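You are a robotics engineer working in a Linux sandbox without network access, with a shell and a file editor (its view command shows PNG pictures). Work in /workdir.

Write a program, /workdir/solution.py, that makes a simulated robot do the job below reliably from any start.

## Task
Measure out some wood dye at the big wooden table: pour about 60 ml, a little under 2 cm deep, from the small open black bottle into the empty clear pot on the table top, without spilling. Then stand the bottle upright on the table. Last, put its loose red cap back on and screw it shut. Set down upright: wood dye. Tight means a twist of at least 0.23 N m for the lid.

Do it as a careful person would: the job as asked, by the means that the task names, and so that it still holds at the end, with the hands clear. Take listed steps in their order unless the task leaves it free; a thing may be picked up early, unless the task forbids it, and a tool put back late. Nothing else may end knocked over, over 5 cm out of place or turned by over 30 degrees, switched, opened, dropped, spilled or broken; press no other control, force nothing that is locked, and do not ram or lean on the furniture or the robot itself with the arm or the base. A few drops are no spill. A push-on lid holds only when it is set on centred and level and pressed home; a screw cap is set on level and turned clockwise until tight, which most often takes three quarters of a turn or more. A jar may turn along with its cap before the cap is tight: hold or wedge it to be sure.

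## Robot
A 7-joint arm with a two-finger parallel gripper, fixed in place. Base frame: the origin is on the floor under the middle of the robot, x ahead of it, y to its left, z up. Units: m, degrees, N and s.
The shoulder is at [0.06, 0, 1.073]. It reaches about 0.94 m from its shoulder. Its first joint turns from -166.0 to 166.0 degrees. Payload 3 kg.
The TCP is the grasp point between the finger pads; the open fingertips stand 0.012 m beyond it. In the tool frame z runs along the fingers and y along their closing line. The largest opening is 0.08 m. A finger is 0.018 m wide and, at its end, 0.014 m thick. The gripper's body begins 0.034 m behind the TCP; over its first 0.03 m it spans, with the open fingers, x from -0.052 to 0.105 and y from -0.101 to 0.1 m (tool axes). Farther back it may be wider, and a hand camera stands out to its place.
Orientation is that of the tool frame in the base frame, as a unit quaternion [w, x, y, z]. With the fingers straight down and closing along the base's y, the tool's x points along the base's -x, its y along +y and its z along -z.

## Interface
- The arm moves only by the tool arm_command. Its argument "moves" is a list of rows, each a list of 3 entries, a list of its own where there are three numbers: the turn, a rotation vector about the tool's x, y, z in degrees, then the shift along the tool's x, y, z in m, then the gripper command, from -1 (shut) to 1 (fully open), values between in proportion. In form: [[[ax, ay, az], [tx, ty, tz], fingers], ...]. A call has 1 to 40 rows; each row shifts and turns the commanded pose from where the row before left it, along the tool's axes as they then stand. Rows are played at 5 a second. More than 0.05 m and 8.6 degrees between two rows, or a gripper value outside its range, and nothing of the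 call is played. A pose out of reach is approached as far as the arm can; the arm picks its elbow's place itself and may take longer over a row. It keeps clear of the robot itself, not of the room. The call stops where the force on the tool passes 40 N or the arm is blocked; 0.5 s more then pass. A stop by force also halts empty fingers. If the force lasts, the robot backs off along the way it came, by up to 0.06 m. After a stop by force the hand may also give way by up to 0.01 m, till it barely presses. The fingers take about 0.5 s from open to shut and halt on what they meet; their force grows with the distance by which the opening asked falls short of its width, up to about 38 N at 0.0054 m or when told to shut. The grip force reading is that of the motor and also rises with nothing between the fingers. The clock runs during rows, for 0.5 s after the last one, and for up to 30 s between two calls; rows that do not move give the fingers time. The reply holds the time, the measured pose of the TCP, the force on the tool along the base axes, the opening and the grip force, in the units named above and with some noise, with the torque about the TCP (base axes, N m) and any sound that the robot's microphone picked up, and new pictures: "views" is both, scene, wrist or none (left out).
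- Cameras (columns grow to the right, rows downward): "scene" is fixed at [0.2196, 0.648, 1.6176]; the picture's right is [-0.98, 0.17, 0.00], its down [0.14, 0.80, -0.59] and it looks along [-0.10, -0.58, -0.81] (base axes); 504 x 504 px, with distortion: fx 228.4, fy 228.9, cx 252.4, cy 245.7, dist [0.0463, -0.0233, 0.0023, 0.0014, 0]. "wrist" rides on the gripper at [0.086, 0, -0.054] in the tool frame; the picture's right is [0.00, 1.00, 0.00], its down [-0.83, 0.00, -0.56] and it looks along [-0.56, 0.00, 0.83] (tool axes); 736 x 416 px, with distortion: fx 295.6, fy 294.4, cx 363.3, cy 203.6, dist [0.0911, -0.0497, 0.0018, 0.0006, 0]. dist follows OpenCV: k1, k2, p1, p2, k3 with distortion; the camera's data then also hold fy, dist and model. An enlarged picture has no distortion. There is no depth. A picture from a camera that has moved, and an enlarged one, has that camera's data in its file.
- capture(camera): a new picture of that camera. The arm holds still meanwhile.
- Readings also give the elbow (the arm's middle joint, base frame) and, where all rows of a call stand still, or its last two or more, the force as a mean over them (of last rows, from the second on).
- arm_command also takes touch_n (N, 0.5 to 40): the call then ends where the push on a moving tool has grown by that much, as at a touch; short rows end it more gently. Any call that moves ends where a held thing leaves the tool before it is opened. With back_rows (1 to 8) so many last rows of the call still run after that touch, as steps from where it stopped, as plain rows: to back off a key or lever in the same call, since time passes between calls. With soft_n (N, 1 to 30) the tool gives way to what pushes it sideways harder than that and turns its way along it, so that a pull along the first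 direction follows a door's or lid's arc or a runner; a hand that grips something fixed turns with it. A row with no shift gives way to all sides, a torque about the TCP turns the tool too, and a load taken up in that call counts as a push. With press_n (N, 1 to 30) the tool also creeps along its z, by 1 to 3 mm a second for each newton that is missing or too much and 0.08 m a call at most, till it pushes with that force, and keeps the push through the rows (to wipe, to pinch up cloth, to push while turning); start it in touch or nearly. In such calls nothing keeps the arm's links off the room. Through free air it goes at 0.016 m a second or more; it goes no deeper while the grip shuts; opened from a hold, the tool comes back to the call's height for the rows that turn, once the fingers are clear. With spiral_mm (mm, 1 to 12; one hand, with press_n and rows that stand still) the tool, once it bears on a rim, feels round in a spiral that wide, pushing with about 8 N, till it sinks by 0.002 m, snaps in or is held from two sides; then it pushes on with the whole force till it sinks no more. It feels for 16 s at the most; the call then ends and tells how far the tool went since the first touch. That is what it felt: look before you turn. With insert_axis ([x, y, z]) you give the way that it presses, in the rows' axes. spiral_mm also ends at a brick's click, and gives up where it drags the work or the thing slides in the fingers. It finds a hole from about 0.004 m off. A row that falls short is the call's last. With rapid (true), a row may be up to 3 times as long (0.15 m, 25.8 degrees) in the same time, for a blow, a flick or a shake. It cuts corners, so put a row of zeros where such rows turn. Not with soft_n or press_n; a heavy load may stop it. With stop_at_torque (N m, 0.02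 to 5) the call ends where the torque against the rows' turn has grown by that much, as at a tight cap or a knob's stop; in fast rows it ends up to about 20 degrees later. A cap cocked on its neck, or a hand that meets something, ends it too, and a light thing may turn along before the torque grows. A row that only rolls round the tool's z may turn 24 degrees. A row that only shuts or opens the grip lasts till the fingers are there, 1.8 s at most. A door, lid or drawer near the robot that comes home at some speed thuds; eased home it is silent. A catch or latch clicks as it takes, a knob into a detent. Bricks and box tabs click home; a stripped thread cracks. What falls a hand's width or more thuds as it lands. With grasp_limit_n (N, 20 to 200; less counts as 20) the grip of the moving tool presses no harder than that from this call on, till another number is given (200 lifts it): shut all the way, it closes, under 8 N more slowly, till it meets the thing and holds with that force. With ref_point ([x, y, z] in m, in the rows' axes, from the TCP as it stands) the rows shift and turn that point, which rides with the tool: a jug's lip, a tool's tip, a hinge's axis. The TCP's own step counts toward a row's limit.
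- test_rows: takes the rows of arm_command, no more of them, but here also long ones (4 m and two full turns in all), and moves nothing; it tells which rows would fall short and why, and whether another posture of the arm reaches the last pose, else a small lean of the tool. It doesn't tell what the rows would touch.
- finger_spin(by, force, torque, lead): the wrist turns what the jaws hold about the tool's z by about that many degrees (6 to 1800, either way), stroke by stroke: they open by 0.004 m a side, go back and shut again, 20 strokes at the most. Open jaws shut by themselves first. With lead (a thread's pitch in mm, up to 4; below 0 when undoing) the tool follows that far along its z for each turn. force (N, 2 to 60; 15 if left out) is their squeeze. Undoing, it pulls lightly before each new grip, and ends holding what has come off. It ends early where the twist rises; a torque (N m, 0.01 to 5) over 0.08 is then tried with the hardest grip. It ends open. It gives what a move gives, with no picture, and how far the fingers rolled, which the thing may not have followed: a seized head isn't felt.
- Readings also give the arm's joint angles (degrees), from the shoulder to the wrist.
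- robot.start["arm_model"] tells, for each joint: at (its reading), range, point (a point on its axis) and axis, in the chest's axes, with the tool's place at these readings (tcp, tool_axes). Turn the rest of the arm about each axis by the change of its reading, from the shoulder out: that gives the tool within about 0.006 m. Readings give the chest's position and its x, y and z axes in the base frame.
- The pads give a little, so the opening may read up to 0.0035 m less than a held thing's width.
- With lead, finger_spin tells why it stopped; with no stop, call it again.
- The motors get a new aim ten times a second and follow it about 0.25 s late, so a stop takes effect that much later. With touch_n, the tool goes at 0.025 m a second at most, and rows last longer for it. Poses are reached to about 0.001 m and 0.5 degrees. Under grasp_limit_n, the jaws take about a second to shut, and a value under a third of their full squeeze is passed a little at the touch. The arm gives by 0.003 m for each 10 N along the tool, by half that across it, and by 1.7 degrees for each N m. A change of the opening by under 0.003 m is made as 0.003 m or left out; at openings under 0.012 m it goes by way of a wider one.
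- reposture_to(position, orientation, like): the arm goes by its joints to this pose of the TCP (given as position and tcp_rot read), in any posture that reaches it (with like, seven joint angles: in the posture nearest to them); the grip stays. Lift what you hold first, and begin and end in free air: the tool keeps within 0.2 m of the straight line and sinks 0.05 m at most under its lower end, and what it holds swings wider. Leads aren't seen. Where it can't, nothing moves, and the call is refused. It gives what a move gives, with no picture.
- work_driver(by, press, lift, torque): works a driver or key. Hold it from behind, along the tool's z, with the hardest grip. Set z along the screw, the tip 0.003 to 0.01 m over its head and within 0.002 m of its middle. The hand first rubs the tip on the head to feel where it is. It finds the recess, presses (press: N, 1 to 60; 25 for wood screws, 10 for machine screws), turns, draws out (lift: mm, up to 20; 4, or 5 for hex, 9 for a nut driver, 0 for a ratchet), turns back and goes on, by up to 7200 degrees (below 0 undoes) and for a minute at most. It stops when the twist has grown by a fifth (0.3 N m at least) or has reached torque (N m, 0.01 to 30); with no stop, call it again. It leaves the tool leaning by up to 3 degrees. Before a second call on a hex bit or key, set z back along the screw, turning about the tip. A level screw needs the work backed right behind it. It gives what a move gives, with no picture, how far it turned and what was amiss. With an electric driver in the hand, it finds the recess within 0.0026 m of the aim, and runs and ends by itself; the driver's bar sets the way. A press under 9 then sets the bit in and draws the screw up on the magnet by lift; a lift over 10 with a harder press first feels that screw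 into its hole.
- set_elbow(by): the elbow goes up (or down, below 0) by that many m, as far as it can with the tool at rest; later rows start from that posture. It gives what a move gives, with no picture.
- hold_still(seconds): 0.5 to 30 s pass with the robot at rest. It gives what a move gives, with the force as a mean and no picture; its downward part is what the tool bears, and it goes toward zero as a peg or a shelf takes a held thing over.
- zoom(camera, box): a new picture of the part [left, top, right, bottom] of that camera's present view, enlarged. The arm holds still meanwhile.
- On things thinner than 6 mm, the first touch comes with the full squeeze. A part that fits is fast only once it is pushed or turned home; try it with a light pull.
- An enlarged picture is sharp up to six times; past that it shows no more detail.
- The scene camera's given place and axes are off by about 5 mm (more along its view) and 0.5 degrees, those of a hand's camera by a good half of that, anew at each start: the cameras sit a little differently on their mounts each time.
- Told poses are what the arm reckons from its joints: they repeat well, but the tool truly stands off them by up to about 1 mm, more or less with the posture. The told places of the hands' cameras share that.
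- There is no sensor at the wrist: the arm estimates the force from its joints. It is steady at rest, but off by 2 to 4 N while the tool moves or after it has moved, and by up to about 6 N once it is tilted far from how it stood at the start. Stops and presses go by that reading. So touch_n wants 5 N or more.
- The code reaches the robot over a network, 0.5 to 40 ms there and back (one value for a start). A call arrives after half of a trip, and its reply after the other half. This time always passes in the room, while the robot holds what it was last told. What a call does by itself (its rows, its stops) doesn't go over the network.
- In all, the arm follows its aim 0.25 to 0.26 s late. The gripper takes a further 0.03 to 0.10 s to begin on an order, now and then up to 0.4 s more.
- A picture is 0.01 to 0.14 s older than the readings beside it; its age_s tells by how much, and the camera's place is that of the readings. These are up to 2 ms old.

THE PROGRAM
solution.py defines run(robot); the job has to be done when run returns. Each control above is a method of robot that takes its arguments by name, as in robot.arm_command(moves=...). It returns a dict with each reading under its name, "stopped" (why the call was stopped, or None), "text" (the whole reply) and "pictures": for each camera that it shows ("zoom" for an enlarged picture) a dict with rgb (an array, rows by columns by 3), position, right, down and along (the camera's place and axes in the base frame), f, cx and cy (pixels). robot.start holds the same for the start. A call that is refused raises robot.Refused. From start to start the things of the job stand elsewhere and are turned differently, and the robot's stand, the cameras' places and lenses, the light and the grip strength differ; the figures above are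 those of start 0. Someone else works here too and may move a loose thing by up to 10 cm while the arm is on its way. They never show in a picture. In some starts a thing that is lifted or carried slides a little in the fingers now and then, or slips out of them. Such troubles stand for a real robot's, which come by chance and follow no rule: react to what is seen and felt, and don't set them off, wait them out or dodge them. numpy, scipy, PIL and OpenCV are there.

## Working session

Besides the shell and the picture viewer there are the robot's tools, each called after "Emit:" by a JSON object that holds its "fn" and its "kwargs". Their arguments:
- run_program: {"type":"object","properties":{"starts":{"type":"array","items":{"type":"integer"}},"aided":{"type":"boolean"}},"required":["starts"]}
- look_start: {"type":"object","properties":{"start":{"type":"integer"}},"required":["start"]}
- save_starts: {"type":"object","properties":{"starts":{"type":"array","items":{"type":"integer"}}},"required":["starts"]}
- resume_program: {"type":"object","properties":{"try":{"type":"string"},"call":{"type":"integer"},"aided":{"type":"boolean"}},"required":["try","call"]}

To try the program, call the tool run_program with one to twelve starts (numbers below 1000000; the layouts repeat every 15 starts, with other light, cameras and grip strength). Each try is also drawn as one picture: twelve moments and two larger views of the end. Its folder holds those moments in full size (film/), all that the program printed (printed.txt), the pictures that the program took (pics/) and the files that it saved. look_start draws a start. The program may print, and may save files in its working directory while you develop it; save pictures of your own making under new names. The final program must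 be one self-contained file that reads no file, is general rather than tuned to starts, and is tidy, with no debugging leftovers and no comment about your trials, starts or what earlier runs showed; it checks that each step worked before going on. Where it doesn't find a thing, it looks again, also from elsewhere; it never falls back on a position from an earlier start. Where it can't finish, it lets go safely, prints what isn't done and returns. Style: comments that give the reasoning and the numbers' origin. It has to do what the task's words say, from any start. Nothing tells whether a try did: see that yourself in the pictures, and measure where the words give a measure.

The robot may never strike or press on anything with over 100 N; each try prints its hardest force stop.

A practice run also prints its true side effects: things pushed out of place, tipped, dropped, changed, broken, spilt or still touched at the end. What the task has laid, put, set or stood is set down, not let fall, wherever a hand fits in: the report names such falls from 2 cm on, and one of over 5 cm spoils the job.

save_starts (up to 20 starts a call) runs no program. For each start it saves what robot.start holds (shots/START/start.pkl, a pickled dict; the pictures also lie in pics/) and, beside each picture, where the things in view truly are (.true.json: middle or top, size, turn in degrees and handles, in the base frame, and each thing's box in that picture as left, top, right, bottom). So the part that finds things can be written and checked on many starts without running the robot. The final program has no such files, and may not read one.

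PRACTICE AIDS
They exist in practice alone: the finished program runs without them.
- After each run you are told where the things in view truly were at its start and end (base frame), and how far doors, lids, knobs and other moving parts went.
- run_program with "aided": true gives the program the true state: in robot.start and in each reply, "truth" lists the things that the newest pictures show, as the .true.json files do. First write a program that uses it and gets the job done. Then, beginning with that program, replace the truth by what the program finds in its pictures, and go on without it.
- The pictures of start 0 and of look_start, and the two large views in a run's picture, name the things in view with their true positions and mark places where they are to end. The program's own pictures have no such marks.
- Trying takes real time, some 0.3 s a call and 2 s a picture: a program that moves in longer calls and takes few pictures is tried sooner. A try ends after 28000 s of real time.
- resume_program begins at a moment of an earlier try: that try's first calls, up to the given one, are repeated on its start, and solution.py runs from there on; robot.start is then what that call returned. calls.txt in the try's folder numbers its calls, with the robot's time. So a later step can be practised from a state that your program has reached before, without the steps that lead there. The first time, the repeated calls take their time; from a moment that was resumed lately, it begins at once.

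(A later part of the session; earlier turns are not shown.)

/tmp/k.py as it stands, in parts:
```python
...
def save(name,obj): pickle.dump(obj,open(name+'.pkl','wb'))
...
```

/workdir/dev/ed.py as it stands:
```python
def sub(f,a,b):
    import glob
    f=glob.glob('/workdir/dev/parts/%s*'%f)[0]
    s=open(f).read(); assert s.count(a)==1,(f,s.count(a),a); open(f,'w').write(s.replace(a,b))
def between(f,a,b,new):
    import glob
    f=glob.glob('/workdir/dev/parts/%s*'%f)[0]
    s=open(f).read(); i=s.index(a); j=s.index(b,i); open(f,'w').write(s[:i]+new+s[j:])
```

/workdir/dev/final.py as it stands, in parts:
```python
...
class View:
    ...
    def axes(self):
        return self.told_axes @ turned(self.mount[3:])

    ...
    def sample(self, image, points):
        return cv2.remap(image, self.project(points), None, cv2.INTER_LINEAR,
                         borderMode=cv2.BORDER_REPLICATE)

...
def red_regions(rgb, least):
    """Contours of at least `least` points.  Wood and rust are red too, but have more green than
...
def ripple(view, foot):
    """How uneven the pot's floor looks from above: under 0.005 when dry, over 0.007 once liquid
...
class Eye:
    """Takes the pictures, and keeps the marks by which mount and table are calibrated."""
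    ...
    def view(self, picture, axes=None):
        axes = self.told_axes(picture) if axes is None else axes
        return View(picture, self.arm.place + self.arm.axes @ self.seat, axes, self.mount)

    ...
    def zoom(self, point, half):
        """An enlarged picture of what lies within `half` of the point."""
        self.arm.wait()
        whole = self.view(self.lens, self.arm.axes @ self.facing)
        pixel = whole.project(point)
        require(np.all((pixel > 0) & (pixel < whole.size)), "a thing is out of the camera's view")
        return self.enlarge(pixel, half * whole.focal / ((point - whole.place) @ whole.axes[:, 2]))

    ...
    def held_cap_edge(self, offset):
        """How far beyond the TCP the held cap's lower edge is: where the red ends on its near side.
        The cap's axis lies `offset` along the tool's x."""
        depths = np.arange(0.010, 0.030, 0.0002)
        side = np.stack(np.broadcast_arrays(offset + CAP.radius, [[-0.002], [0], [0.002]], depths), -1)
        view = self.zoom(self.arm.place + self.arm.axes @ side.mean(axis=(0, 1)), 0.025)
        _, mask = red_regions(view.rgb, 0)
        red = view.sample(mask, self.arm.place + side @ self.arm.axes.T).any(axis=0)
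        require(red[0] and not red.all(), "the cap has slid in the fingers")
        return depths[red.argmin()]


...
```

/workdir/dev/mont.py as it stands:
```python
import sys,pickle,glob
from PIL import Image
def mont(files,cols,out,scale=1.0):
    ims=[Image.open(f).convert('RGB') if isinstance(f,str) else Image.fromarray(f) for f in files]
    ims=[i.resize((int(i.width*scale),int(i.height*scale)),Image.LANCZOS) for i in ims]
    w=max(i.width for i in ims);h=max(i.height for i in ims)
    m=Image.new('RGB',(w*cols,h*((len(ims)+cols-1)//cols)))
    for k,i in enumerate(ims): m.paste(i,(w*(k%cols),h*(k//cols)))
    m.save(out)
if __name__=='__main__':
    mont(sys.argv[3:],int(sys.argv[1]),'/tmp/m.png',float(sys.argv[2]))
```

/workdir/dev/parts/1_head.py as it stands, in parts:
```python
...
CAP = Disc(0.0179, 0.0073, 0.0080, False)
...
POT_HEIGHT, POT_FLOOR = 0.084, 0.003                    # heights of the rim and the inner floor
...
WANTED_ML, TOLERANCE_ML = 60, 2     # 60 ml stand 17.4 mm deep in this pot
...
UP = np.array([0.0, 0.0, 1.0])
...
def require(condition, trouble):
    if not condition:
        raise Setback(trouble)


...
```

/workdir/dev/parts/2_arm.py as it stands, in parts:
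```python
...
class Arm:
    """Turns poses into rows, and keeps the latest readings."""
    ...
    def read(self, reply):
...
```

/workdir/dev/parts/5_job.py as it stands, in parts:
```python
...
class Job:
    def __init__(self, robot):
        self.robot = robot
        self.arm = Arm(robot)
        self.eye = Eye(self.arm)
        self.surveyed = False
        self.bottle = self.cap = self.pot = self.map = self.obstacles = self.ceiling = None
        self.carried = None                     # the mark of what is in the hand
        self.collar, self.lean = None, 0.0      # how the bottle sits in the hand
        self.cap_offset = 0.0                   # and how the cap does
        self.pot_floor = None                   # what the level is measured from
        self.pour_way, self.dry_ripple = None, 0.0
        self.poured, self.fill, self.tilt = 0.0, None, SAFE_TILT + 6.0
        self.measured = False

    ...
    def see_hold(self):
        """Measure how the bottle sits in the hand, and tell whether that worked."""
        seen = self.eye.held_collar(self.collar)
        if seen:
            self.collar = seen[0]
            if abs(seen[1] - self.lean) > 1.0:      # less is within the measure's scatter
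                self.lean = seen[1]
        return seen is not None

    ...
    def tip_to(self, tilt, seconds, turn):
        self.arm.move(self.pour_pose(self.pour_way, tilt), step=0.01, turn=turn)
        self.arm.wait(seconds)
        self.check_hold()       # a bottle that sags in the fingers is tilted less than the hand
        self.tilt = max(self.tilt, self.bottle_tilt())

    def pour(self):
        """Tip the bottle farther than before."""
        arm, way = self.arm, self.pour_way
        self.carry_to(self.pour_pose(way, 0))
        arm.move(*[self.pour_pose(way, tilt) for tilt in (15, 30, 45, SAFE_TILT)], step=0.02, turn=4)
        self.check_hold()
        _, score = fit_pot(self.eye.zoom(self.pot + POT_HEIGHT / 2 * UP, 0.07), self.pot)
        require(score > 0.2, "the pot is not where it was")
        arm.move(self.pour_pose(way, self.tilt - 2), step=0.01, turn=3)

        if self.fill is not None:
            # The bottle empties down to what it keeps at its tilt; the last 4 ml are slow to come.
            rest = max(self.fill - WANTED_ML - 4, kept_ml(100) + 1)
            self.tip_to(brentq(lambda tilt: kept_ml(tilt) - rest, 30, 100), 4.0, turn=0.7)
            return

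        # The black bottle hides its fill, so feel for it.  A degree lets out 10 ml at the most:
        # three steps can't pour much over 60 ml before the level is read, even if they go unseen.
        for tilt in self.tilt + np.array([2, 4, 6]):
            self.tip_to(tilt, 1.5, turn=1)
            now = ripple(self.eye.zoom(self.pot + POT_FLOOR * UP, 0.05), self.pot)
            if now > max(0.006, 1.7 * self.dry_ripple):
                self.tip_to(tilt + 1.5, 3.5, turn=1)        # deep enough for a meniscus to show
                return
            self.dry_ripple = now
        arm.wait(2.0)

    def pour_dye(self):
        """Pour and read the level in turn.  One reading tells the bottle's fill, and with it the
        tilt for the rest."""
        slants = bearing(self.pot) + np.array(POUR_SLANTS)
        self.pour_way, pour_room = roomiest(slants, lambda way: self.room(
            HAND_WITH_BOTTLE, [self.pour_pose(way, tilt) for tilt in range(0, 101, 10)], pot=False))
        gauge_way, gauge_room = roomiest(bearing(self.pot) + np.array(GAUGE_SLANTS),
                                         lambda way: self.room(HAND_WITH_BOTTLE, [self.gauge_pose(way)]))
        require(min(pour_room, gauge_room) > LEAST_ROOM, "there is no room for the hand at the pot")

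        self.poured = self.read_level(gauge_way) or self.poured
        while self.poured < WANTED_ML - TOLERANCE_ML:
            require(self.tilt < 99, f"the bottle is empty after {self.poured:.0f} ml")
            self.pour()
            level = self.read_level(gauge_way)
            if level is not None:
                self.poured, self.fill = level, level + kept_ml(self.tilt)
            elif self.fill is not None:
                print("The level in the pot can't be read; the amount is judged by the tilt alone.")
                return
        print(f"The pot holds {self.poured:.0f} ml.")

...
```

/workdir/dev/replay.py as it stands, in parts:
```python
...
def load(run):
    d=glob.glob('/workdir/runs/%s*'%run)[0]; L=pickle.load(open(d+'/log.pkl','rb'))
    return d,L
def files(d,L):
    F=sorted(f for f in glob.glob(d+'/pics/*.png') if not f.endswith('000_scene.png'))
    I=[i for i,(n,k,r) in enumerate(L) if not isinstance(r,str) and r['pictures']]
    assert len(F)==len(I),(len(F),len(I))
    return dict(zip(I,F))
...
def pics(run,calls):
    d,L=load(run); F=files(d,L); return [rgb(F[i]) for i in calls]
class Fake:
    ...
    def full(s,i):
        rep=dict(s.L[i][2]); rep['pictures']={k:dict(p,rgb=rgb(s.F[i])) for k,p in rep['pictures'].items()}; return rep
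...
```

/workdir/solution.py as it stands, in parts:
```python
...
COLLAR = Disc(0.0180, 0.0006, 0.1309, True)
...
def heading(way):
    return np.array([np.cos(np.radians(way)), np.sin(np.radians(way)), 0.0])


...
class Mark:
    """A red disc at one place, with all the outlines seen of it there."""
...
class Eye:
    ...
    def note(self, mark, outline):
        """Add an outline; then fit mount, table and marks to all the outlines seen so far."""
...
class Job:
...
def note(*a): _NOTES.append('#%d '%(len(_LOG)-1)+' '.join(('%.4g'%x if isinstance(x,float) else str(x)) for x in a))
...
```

```bash
cd /workdir/dev; cat replay.py; cat hook.py; cat ev.py; ls /workdir; ls /workdir/tries 2>/dev/null | tail -15
```

```text
import pickle,glob,sys,numpy as np
from PIL import Image
sys.path.insert(0,'/workdir/dev')
from mont import mont
G={}
exec(''.join(open(f).read() for f in sorted(glob.glob('/workdir/dev/parts/[1-5]_*.py'))),G)
globals().update(G)
np.set_printoptions(suppress=True,precision=1,linewidth=170)
class End(Exception): pass
def load(run):
    d=glob.glob('/workdir/runs/%s*'%run)[0]; L=pickle.load(open(d+'/log.pkl','rb'))
    return d,L
def files(d,L):
    F=sorted(f for f in glob.glob(d+'/pics/*.png') if not f.endswith('000_scene.png'))
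    I=[i for i,(n,k,r) in enumerate(L) if not isinstance(r,str) and r['pictures']]
    assert len(F)==len(I),(len(F),len(I))
    return dict(zip(I,F))
def rgb(f): return np.array(Image.open(f).convert('RGB'))
def pics(run,calls):
    d,L=load(run); F=files(d,L); return [rgb(F[i]) for i in calls]
class Fake:
    class Refused(Exception): pass
    def __init__(s,run,stop=10**9):
        s.d,s.L=load(run); s.F=files(s.d,s.L); s.i=0; s.stop=stop; s.start=s.full(0)
    def full(s,i):
        rep=dict(s.L[i][2]); rep['pictures']={k:dict(p,rgb=rgb(s.F[i])) for k,p in rep['pictures'].items()}; return rep
    def __getattr__(s,n):
        def f(**k):
            s.i+=1
            if s.i>=min(len(s.L),s.stop+1) or s.L[s.i][0]!=n: raise End((s.i,n))
            if isinstance(s.L[s.i][2],str): raise s.Refused(s.L[s.i][2])
            return s.full(s.i)
        return f
def job_at(run,stop=10**9):
    r=Fake(run,stop); job=Job(r); old=G['Job']; G['Job']=lambda _:job
    try: G['run'](r)
    except End as e: job.end=e.args[0]
    G['Job']=old
    return job
def draw(job):
    m=job.map; h=np.clip(np.nan_to_num(m.height,neginf=-1),-0.02,0.2)
    im=cv2.applyColorMap(((h+0.02)/0.22*255).astype(np.uint8),cv2.COLORMAP_TURBO)[...,::-1].copy()
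    im[m.height<-0.02]=60; im[np.isinf(m.height)]=0; im[m.covered]=(255,0,255); im[m.top&(cv2.erode(m.top.astype(np.uint8),np.ones((3,3)))==0)]=255
    im=cv2.resize(im,None,fx=4,fy=4,interpolation=0)
    px=lambda p:tuple(np.rint((p-m.grid[0,0])[:2]/m.CELL*4+2).astype(int).tolist())
    for s in m.free_spots(0.052,[(job.pot,0.04),(job.cap.foot,0.033)]): cv2.circle(im,px(s),1,(255,255,255),-1)
    for p,r in ((job.bottle.foot,0.03),(job.cap.foot,0.018),(job.pot,0.04)): cv2.circle(im,px(p),int(r*800),(255,0,0),1)
    return im[::-1]
def listing(run,a=0,b=10**9):
    d,L=load(run); return [(i,L[i][0][0]) for i in files(d,L) if a<=i<=b]


# ==== dev hook
import pickle as _pk, functools as _ft
np.set_printoptions(suppress=True, precision=1, linewidth=170)
_LOG=[]; _NOTES=[]
class _Rec:
    def __init__(s,r): s._r=r; s.start=r.start; s.Refused=r.Refused; _LOG.append(('start',{},s.strip(r.start))); s.t=0
    @staticmethod
    def strip(rep):
        d=dict(rep); d['pictures']={k:{a:b for a,b in p.items() if a!='rgb'} for k,p in rep.get('pictures',{}).items()}; return d
    def __getattr__(s,n):
        def f(**k):
            try: rep=getattr(s._r,n)(**k)
            except s.Refused as e: _LOG.append((n,k,str(e))); raise
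            _LOG.append((n,k,s.strip(rep)))
            if rep.get('sound'): note('SOUND',rep['sound'])
            return rep
        return f
def note(*a): _NOTES.append('#%d '%(len(_LOG)-1)+' '.join(('%.4g'%x if isinstance(x,float) else str(x)) for x in a))
def _wrap(owner,name,fmt):
    old=owner[name] if isinstance(owner,dict) else getattr(owner,name)
    def new(*a,**k):
        try: r=old(*a,**k)
        except Setback as e: note(name,'SETBACK',e); raise
        o=fmt(r,*a,**k)
        if o is not None: note(name,*o)
        return r
    if isinstance(owner,dict): owner[name]=new
    else: setattr(owner,name,new)
_G=globals()
_wrap(_G,'fit_pot',lambda r,v,f,**k:((r[0]-f)[:2]*1000,float(r[1])))
_wrap(_G,'ripple',lambda r,*a:(float(r*1000),))
_wrap(_G,'liquid_depth',lambda r,*a:(None if r is None else float(pot_ml(r)),))
_wrap(Eye,'follow',lambda r,s,m,*a:('cap' if m.disc is CAP else 'collar',m.centre*1000,(r-m.centre)[:2]*1000,'table %.4f'%s.table,s.mount*1000))
_wrap(Eye,'find',lambda r,s,d,v:(None if r is None else r.centre*1000,))
_wrap(Eye,'held_collar',lambda r,*a:(None,) if r is None else (r[0]*1000,float(r[1])))
_wrap(Job,'survey',lambda r,s:('pot',s.pot*1000,'ceiling',float(s.ceiling)))
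_wrap(Job,'tip_to',lambda r,s,t,*a,**k:(float(t),float(s.bottle_tilt())))
_wrap(Job,'pour_dye',lambda r,s:('fill',s.fill,'slant',float(s.pour_way-bearing(s.pot))))
_wrap(Job,'choose_spot',lambda r,s:(r*1000,'from',s.bottle.foot*1000,s.grasp_way(r)[0]-bearing(r),float(s.grasp_way(r)[1]),s.cap_roll(r)))
_wrap(Job,'take_cap',lambda r,s:(float(s.cap_offset*1000),s.arm.gap))
def _snap(s):
    _AIM.append(dict(call=len(_LOG)-1,mount=s.eye.mount.copy(),table=s.eye.table,offset=s.cap_offset,marks=[dict(cap=m.disc is CAP,centre=m.centre,outs=[dict(place=o.view.told_place,axes=o.view.told_axes,rays=o.own_rays) for o in m.outlines]) for m in s.eye.marks]))
_AIM=[]
_wrap(Job,'seat_cap',lambda r,s,sh:(r,float(s.arm.place[2]-s.eye.table),s.arm.roll))
_wrap(Job,'look_at_capped_bottle',lambda r,s:(r*1000,))
_wrap(Arm,'touch_down',lambda r,s,*a,**k:(r,s.place*1000,s.push))
_wrap(Arm,'screw',lambda r,s,*a,**k:(a[0],float(s.place[2]*1000),s.push,s.twist,s.roll,(s.stopped or '')[:30]))
_wrap(Eye,'held_cap_edge',lambda r,s,o:(float(r*1000),))
_wrap(Eye,'locate',lambda r,s,d,n,w:((r[1]-n)[:2]*1000,) if w==0.006 else None)
_wrap(Arm,'move',lambda r,*a,**k:None)
_run=run
def run(robot):
    try: _run(_Rec(robot))
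    finally:
        _pk.dump(_AIM,open('aim.pkl','wb')); _pk.dump(_LOG,open('log.pkl','wb')); open('notes.txt','w').write('\n'.join(_NOTES)+'\n')
import sys,glob,pickle,re,numpy as np
for d in sorted(glob.glob('/workdir/runs/%s_*'%sys.argv[1]),key=lambda s:int(s.split('start')[1])):
    L=pickle.load(open(d+'/log.pkl','rb')); N=open(d+'/notes.txt').read().splitlines()
    def rel(i):
        for j in range(i,0,-1):
            if isinstance(L[j][2],str): continue
            T={t['name']:t for t in L[j][2].get('truth',[]) if t['name']!='lid' or abs(t['size'][0]-0.036)<0.001}
            if 'lid' in T and 'wood dye bottle' in T: return T['lid']['yaw']-T['wood dye bottle']['yaw']
    def get(k): return [(int(n.split()[0][1:]),n.split(k,1)[1].strip()) for n in N if n.split()[1]==k]
    seats=get('seat_cap'); out=[d.split('/')[-1]]
    lv=[(i,v) for i,v in get('liquid_depth') if v!='None']; tips=get('tip_to')
    out.append('ml '+' '.join('%s@%s'%(v[:4],[t for j,t in tips if j<i][-1].replace(' ','/')) for i,v in lv if any(j<i for j,t in tips)))
    rp=[float(v) for i,v in get('ripple') if v[0]!='S']; out.append('rip '+' '.join('%.1f'%r for r in rp[-3:])+' max %.1f'%max(rp[:-1]+[0]))
    out.append('seat '+' '.join(v.split()[1] for i,v in seats))
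    if seats and rel(seats[-1][0]) is not None:
        r0=rel(seats[-1][0]); out.append('total %s'%[round((r0-rel(i))%360) for i,_ in get('look_at_capped_bottle')])
    tw=[]
    for i,v in get('screw'):
        if v.startswith('20 ') and L[i+1][0]=='hold_still': tw.append('%.2f'%(L[i][2]['moment'][2]-L[i+1][2]['moment'][2]))
    out.append('twist '+' '.join(tw))
    out+=[n for n in N if 'SETBACK' in n or 'SOUND' in n][:4]
    print(' | '.join(out))
dev
pics
runs
shots
solution.py
start0
```

```bash
cd /workdir/dev; cat > edge.py <<'E'
exec(open('/workdir/dev/replay.py').read())
import re
def views(run):
    d,L=load(run); F=files(d,L); N=open(d+'/notes.txt').read().splitlines()
    A=pickle.load(open(d+'/aim.pkl','rb'))
    r=Fake(run); arm=Arm(r); eye=Eye(arm)
    mount=None; off=0
    for n in N:
        i=int(n.split()[0][1:]); k=n.split()[1]
        if k=='follow' and 'SETBACK' not in n: eye.mount[:]=np.array([float(x) for x in re.findall(r'\[([^\]]*)\]',n)[-1].split()])/1000
        if k=='take_cap' and 'SETBACK' not in n: off=float(n.split()[2])/1000
        if k=='held_cap_edge':
            arm.read(L[i-1][2]); yield i,n,arm,eye.view(r.full(i)['pictures']['zoom']),off
if __name__=='__main__':
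  for run in sorted(glob.glob('/workdir/runs/028*')):
    run=run.split('/')[-1]
    for i,n,arm,v,off in views(run):
        depths=np.arange(0.010,0.030,0.0005)
        side=np.stack(np.broadcast_arrays(off+CAP.radius,[[-0.002],[0],[0.002]],depths),-1)
        c=v.sample(v.rgb,arm.place+side@arm.axes.T).astype(float).mean(0)
        ex=c[:,0]-c[:,1:].max(1)
        print(run[4:],n.split()[2],' '.join('%d'%x for x in ex))
E
python3 edge.py; grep -h ripple /workdir/runs/028_start116/notes.txt | tr '\n' ';'
```

```text
start102 15.8 152 153 151 151 150 149 150 152 153 151 113 9 0 0 0 0 0 1 1 1 1 2 0 0 1 3 4 3 6 5 5 6 6 6 6 6 6 7 7 8
start102 19.8 149 149 149 147 148 146 147 146 145 145 146 145 145 143 143 145 146 141 80 9 6 6 6 6 8 7 6 8 8 9 10 9 10 10 9 11 12 12 12 23
start102 19.8 153 153 152 152 152 151 151 151 151 150 151 151 150 151 150 149 150 149 112 18 1 0 0 0 1 4 4 4 5 6 5 6 6 6 5 6 7 7 7 6
start102 19.6 159 158 159 159 157 158 158 158 157 157 157 156 158 157 157 156 155 153 103 14 6 6 8 7 7 8 8 10 9 10 9 9 9 10 11 12 13 13 13 37
start102 19.6 151 151 150 150 149 149 149 149 149 148 149 148 148 148 148 149 151 145 65 5 1 1 0 2 4 3 3 5 6 6 6 5 5 5 6 6 5 6 7 7
start102 27.6 158 159 159 159 159 160 160 159 158 158 158 157 157 156 157 157 159 138 41 15 16 14 18 68 130 140 145 147 147 145 138 143 161 154 78 9 3 4 4 4
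start108 15 130 130 129 129 129 130 131 132 120 41 0 0 0 0 0 0 0 0 0 0 2 2 2 2 3 2 0 1 0 3 3 2 5 5 6 5 5 5 6 5
start108 16.2 149 146 147 145 146 145 147 147 131 47 16 15 16 15 27 93 125 134 136 138 137 132 134 150 143 81 13 3 4 3 3 3 3 3 3 4 3 3 2 4
start109 15.2 129 128 127 127 126 127 128 129 117 54 2 0 0 0 0 0 1 0 0 0 2 2 2 2 3 4 4 4 4 5 4 5 4 6 5 6 5 5 6 6
start109 15.6 120 120 119 119 119 120 119 119 111 51 12 11 11 11 12 40 94 107 114 118 120 120 120 131 125 86 20 2 3 3 4 2 3 3 3 1 2 2 2 1
start113 15 124 123 123 122 122 121 122 122 117 46 1 0 0 0 0 0 0 1 0 1 2 1 1 1 1 1 1 1 1 3 3 4 4 4 4 4 4 4 4 4
start113 23.4 129 129 127 127 127 126 126 127 125 71 14 12 13 12 13 43 105 115 121 123 121 117 110 124 134 109 30 3 2 2 1 1 2 1 1 2 2 2 2 2
start114 14.6 128 128 129 130 128 128 129 125 41 1 0 0 0 0 0 0 0 0 0 0 2 2 3 4 4 4 3 5 9 10 8 8 7 8 7 7 8 7 8 7
start114 23 123 122 122 123 123 122 124 126 90 18 12 12 13 12 20 83 105 110 114 116 116 112 118 125 108 35 5 5 5 5 5 5 5 5 5 6 6 7 7 7
start115 14.6 125 123 123 122 123 124 123 119 54 1 0 0 0 0 0 0 0 0 0 0 1 2 3 2 1 1 1 0 2 1 1 3 4 3 4 3 3 4 3 4
start115 14.6 129 128 127 127 127 128 129 124 62 11 11 10 10 11 39 102 113 120 125 129 135 137 150 136 81 6 3 3 2 2 2 2 1 2 1 2 1 1 1 1
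start116 15 134 132 132 133 134 132 133 133 129 48 0 0 -1 0 0 0 0 0 3 2 3 3 2 3 5 4 2 5 4 4 5 4 5 5 5 6 7 6 4 6
start116 15.4 125 124 123 125 125 123 123 125 120 44 13 11 13 12 12 56 106 114 120 122 121 115 114 130 123 76 9 3 2 2 3 4 3 4 3 3 4 3 5 3
start117 15.6 123 123 123 123 122 122 123 122 121 121 76 3 0 0 0 0 1 1 2 3 3 2 2 1 3 3 2 4 4 4 4 4 4 4 4 4 4 5 4 6
start117 15.4 132 132 131 130 130 130 129 129 130 128 76 8 4 4 4 5 5 5 5 6 7 7 7 7 8 9 8 10 9 9 11 34 102 125 125 126 127 125 120 116
start117 15.4 119 120 119 119 118 118 117 118 118 116 62 2 0 0 0 0 0 0 2 3 4 3 3 2 2 2 2 3 3 3 4 3 3 4 3 4 3 4 5 5
start117 23.8 130 129 129 129 129 129 128 127 129 128 70 14 12 12 13 14 60 108 118 121 124 125 125 120 133 135 99 21 3 2 3 3 3 2 2 2 3 2 3 3
#83 ripple 4.466;#89 ripple 3.656;#95 ripple 3.211;#117 ripple 3.612;#123 ripple 3.659;#129 ripple 3.614;#151 ripple 3.927;#157 ripple 4.027;#163 ripple 6.724;#185 ripple 9.029;#191 ripple 12.74;#197 ripple 11.61;
```

```bash
cd /workdir/dev; cat > /tmp/a.py <<'E'
exec(open('/workdir/dev/replay.py').read())
P=pics('028_start116',[157,163,185,191])
Image.fromarray(np.hstack([cv2.resize(p,(480,480)) for p in P])).save('/tmp/m.png')
E
python3 /tmp/a.py; grep -E "ripple|tip_to|liquid" /workdir/runs/028_start116/notes.txt; python3 ev.py 028; python3 ev.py 027; python3 ev.py 026
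```

```text
#69 liquid_depth None
#81 tip_to 68 67.9
#83 ripple 4.466
#87 tip_to 70 70.17
#89 ripple 3.656
#93 tip_to 72 71.89
#95 ripple 3.211
#103 liquid_depth None
#115 tip_to 73.89 73.82
#117 ripple 3.612
#121 tip_to 75.89 75.44
#123 ripple 3.659
#127 tip_to 77.89 77.97
#129 ripple 3.614
#137 liquid_depth None
#149 tip_to 79.97 79.68
#151 ripple 3.927
#155 tip_to 81.97 82.04
#157 ripple 4.027
#161 tip_to 83.97 84.13
#163 ripple 6.724
#171 liquid_depth None
#183 tip_to 86.13 86.44
#185 ripple 9.029
#189 tip_to 88.13 87.91
#191 ripple 12.74
#195 tip_to 90.13 90.22
#197 ripple 11.61
#205 liquid_depth 56.57
#217 tip_to 91.08 90.77
#224 liquid_depth 64.39
028_start102 | ml 19.6@82.28/82.24 62.9@86.58/86.66 | rip 2.6 2.7 7.0 max 2.7 | seat 0.1761 0.1758 0.1581 | total [246, 259, 259] | twist 0.24 0.19 | #116 tip_to SETBACK the bottle has slid in the fingers | #116 pour_dye SETBACK the bottle has slid in the fingers
028_start108 | ml 13.5@85.25/85.17 65.8@90.46/90.56 | rip 2.7 2.6 8.4 max 3.1 | seat 0.1528 | total [245, 257, 258] | twist 0.16 0.22 | #73 pour_dye SETBACK the bottle has slid in the fingers
028_start109 | ml 36.2@83.37/83.34 62.9@86.07/85.84 | rip 3.1 3.1 10.0 max 3.1 | seat 0.1536 | total [244, 258, 258] | twist 0.17 0.18
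028_start113 | ml 21.7@83.01/82.82 62.2@86.99/86.78 | rip 1.5 2.0 7.8 max 4.4 | seat 0.1532 | total [245, 257, 257] | twist 0.21 0.17
028_start114 | ml 23.1@83.3/83.23 61.5@87.29/87.06 | rip 1.9 2.1 9.4 max 2.5 | seat 0.1527 | total [246, 257, 259] | twist 0.16 0.15
028_start115 | ml 23.1@81.77/81.8 60.8@85.78/85.61 | rip 2.0 2.0 9.2 max 5.4 | seat 0.153 | total [245, 259, 259] | twist 0.15 0.17
028_start116 | ml 56.5@90.13/90.22 64.3@91.08/90.77 | rip 9.0 12.7 11.6 max 12.7 | seat 0.1529 | total [244, 257, 258] | twist 0.18 0.16
028_start117 | ml 27.9@83.56/83.54 65.1@87.12/87.01 | rip 2.1 2.4 12.3 max 2.4 | seat 0.1757 0.1538 | total [245, 257, 257] | twist 0.17 0.18
027_start101 | ml 29.2@81.34/81.39 59.4@84.65/84.53 | rip 1.6 4.0 12.2 max 4.0 | seat 0.1535 | total [246, 259, 259] | twist 0.14 0.16
027_start102 | ml 17.6@83.18/82.87 63.6@87.37/87.46 | rip 2.5 2.8 8.4 max 2.8 | seat 0.158 the | total [] | twist  | #210 follow SETBACK the bottle is not where it was | #210 seat_cap SETBACK the bottle is not where it was | #248 survey SETBACK the open bottle is not to be seen | #278 survey SETBACK the open bottle is not to be seen
027_start103 | ml 21.7@85.72/85.66 58.7@89.98/89.94 | rip 3.5 3.3 9.4 max 3.5 | seat 0.1533 | total [245, 257, 258] | twist 0.18 0.15
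027_start104 | ml 28.6@83.36/83.41 62.2@86.81/86.66 | rip 2.6 4.0 10.9 max 4.1 | seat 0.163 0.1535 | total [245, 259, 258] | twist 0.20 0.21
027_start105 | ml 22.4@83.32/83.21 60.8@87.23/87.33 | rip 5.1 5.4 13.0 max 5.4 | seat 0.1531 | total [244, 256, 257] | twist 0.16 0.19 | #83 pour_dye SETBACK there is no room for the hand at the pot
027_start106 | ml 29.2@83.16/83.04 62.9@86.35/86.25 | rip 2.9 3.2 15.4 max 5.3 | seat 0.1537 | total [245, 257, 258] | twist 0.23 0.15
027_start107 | ml 29.9@83.44/83.61 62.2@86.88/86.74 | rip 2.6 4.7 8.8 max 4.7 | seat 0.162 0.1619 0.162 0.1524 | total [246, 257, 258] | twist 0.16 0.16
027_start108 | ml 18.9@85.67/85.66 62.2@90.29/90.22 | rip 2.4 2.5 10.1 max 2.6 | seat 0.1536 | total [245, 258, 259] | twist 0.15 0.17 | #175 pour_dye SETBACK the bottle has slid in the fingers
027_start109 | ml 12.8@81.58/81.53 55.1@86.43/86.43 | rip 3.0 3.3 6.3 max 3.3 | seat 0.1636 0.1639 0.1637 0.1638 0.1639 0.1636 0.1626 0.1626 0.1626 0.1533 | total [246, 256, 257] | twist 0.16 0.20
027_start110 | ml 17.6@85.14/85.16 57.2@89.88/89.84 | rip 3.4 3.6 6.4 max 3.6 | seat 0.1535 | total [244, 258, 257] | twist 0.14 0.14
027_start111 | ml 38.3@83.19/83.38 61.5@85.81/85.85 | rip 3.7 9.8 15.0 max 9.8 | seat 0.1537 | total [246, 258, 258] | twist 0.23 0.17
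027_start112 | ml 15.5@83.52/83.54 60.1@88.3/88.13 | rip 2.0 2.2 7.9 max 2.3 | seat 0.1578 the | total [] | twist  | #210 follow SETBACK the bottle is not where it was | #210 seat_cap SETBACK the bottle is not where it was | #247 survey SETBACK the open bottle is not to be seen | #274 survey SETBACK the open bottle is not to be seen
026_start1 | ml 21.0@81.27/81.15 62.2@85.22/85.14 | rip 2.7 3.0 12.7 max 5.2 | seat 0.1538 | total [246, 258, 259] | twist 0.15 0.16
026_start2 | ml 18.3@85.41/85.4 63.6@90.07/90.34 | rip 1.8 2.0 10.0 max 2.0 | seat 0.1528 | total [244, 257, 257] | twist 0.14 0.19
026_start3 | ml 16.2@80.96/81.05 61.5@85.59/85.61 | rip 2.8 3.2 7.7 max 3.3 | seat 0.1532 | total [245, 257, 258] | twist 0.15 0.13 | #61 move SETBACK what the hand held slipped out
026_start4 | ml 28.6@81.55/81.57 57.9@84.9/84.88 | rip 2.0 2.2 10.8 max 2.2 | seat 0.156 | total [246, 259, 259] | twist 0.19 0.12
026_start5 | ml 39.7@85.74/85.72 60.8@88.1/88.14 | rip 2.5 5.6 11.8 max 5.6 | seat 0.1534 | total [245, 258, 259] | twist 0.12 0.14
026_start6 | ml 20.3@85.53/85.25 60.8@89.67/89.55 | rip 3.2 3.0 15.0 max 3.2 | seat 0.1627 0.1531 | total [243, 258, 258] | twist 0.16 0.10
026_start8 | ml 24.4@85.15/84.93 57.2@88.87/88.73 | rip 3.1 3.5 10.4 max 3.5 | seat 0.1544 | total [246, 258, 258, 259] | twist 0.09 -0.01 0.14
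026_start14 | ml 34.8@85.38/85.35 56.5@88.22/88.04 | rip 1.8 2.7 10.9 max 3.9 | seat 0.1535 | total [245, 258, 257] | twist 0.15 0.17 | #249 take_cap SETBACK there is no room for the hand at the cap
```

View /tmp/m.png

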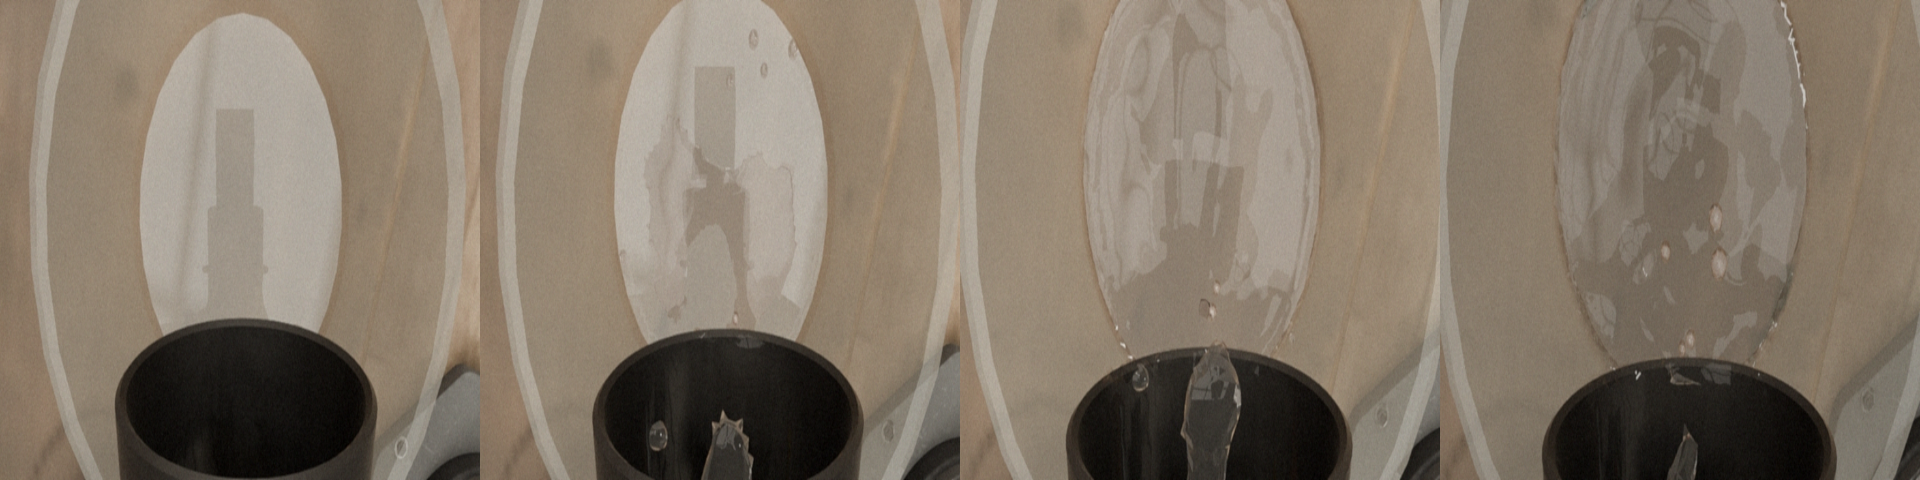

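```bash
cd /workdir/dev; cat > /tmp/e.py <<'E'
exec(open('/workdir/dev/ed.py').read())
sub('4','''        """How far beyond the TCP the held cap's lower edge is: where the red ends on its near side.
        The cap's axis lies `offset` along the tool's x."""''','''        """How far beyond the TCP the held cap's lower edge is: where its near side loses half its
        redness.  The cap's axis lies `offset` along the tool's x."""''')
sub('4','''        _, mask = red_regions(view.rgb, 0)
        red = view.sample(mask, self.arm.place + side @ self.arm.axes.T).any(axis=0)
        require(red[0] and not red.all(), "the cap has slid in the fingers")
        return depths[red.argmin()]
''','''        colours = view.sample(view.rgb, self.arm.place + side @ self.arm.axes.T).mean(axis=0)
        redness = colours[:, 0] - colours[:, 1:].max(axis=1)
        red = redness > redness[0] / 2
        require(redness[0] > 0.3 * colours[0, 0] and not red.all(), "the cap has slid in the fingers")
        return depths[red.argmin()]
''')
sub('5','''            self.collar = seen[0]
            if abs(seen[1] - self.lean) > 1.0:      # less is within the measure's scatter
                self.lean = seen[1]
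''','''            self.collar, change = seen[0], seen[1] - self.lean
            self.lean += change if abs(change) > 1.0 else 0.3 * change      # less is mostly scatter
''')
between('5','''        # The black bottle hides its fill''','''    def pour_dye''','''        # The black bottle hides its fill, so feel for it.  A degree lets out 10 ml at the most:
        # three steps can't pour much over 60 ml before the level is read, even if they go unseen.
        tilts = self.tilt + np.array([2, 4, 6])
        for tilt in tilts:
            self.tip_to(tilt, 1.5, turn=1)
            if ripple(self.eye.zoom(self.pot + POT_FLOOR * UP, 0.05), self.pot) > 0.006:
                break
        self.tip_to(min(tilt + 1.5, tilts[-1]), 3.0, turn=1)        # enough for a meniscus to show

''')
sub('5','self.pour_way, self.dry_ripple = None, 0.0','self.pour_way = None')
sub('5','the last 4 ml are slow','the last 3 ml are slow')
sub('5','self.fill - WANTED_ML - 4','self.fill - WANTED_ML - 3')
E
python3 /tmp/e.py; sed -n '/def pour(self)/,/def pour_dye/p' parts/5_job.py; cat ed.py build.sh; grep -h held_collar /workdir/runs/028_start11[3-6]/notes.txt | awk '{printf "%s %s; ", $1,$NF}'
```

```text
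    def pour(self):
        """Tip the bottle farther than before."""
        arm, way = self.arm, self.pour_way
        self.carry_to(self.pour_pose(way, 0))
        arm.move(*[self.pour_pose(way, tilt) for tilt in (15, 30, 45, SAFE_TILT)], step=0.02, turn=4)
        self.check_hold()
        _, score = fit_pot(self.eye.zoom(self.pot + POT_HEIGHT / 2 * UP, 0.07), self.pot)
        require(score > 0.2, "the pot is not where it was")
        arm.move(self.pour_pose(way, self.tilt - 2), step=0.01, turn=3)

        if self.fill is not None:
            # The bottle empties down to what it keeps at its tilt; the last 3 ml are slow to come.
            rest = max(self.fill - WANTED_ML - 3, kept_ml(100) + 1)
            self.tip_to(brentq(lambda tilt: kept_ml(tilt) - rest, 30, 100), 4.0, turn=0.7)
            return

        # The black bottle hides its fill, so feel for it.  A degree lets out 10 ml at the most:
        # three steps can't pour much over 60 ml before the level is read, even if they go unseen.
        tilts = self.tilt + np.array([2, 4, 6])
        for tilt in tilts:
            self.tip_to(tilt, 1.5, turn=1)
            if ripple(self.eye.zoom(self.pot + POT_FLOOR * UP, 0.05), self.pot) > 0.006:
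                break
        self.tip_to(min(tilt + 1.5, tilts[-1]), 3.0, turn=1)        # enough for a meniscus to show

    def pour_dye(self):
def sub(f,a,b):
    import glob
    f=glob.glob('/workdir/dev/parts/%s*'%f)[0]
    s=open(f).read(); assert s.count(a)==1,(f,s.count(a),a); open(f,'w').write(s.replace(a,b))
def between(f,a,b,new):
    import glob
    f=glob.glob('/workdir/dev/parts/%s*'%f)[0]
    s=open(f).read(); i=s.index(a); j=s.index(b,i); open(f,'w').write(s[:i]+new+s[j:])
#!/bin/bash
cd /workdir/dev; cat parts/[1-5]_*.py > final.py
if [ "$1" = dev ]; then cat final.py hook.py > ../solution.py; else cp final.py ../solution.py; fi
python3 -c "import ast;ast.parse(open('/workdir/solution.py').read())"; wc -l final.py
#60 0.2066; #63 -0.1481; #73 0.2712; #80 0.5671; #86 0.5866; #92 0.2313; #107 0.3739; #114 0.1589; #120 0.44; #126 0.3785; #141 0.3529; #148 0.2837; #154 0.3079; #160 0.4191; #172 0.3077; #179 0.9487; #190 0.05617; #61 -0.3068; #64 0.1997; #74 0.3187; #81 0.3942; #87 0.4087; #93 0.6907; #108 0.2548; #115 0.4569; #121 0.2264; #127 0.3591; #142 0.4455; #149 0.4302; #155 0.3602; #161 0.3478; #173 0.4788; #180 0.4815; #191 0.2416; #60 0.3598; #63 -0.1137; #73 0.08546; #80 -0.01772; #86 0.02747; #92 0.1269; #107 0.05539; #114 0.1659; #120 0.1355; #126 0.1515; #141 0.1682; #148 0.1377; #154 0.2357; #166 0.01112; #173 0.312; #184 -0.1124; #61 0.3517; #64 0.02345; #74 0.1277; #81 0.1349; #87 0.169; #93 0.3568; #108 0.233; #115 0.5012; #121 0.2668; #127 0.5736; #142 0.2909; #149 0.3907; #155 0.49; #161 0.6436; #176 0.3297; #183 0.6699; #189 0.779; #195 0.7075; #210 0.3843; #217 0.6245; #228 0.1042; 
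```

```bash
cd /workdir/dev; cat > fake_move.py <<'E'

# ==== dev only: make the program's own belief wrong once, to exercise the recovery paths
_old_survey=Job.survey
def _survey(s):
    _old_survey(s)
    if not getattr(s,'faked',0):
        s.faked=1
        rng=np.random.default_rng(int(s.eye.lens['rgb'].sum()))
        d=heading(rng.uniform(0,360))*rng.choice([0.02,0.04,0.08]); k=int(rng.integers(3))
        note('FAKE',['bottle','cap','pot'][k],d*1000)
        if k==0: s.bottle=Mark(COLLAR,s.bottle.centre+d)
        if k==1: s.cap=Mark(CAP,s.cap.centre+d)
        if k==2: s.pot=s.pot+d
Job.survey=_survey
E
./build.sh dev; cat fake_move.py >> ../solution.py
```

```text
1290 final.py
```

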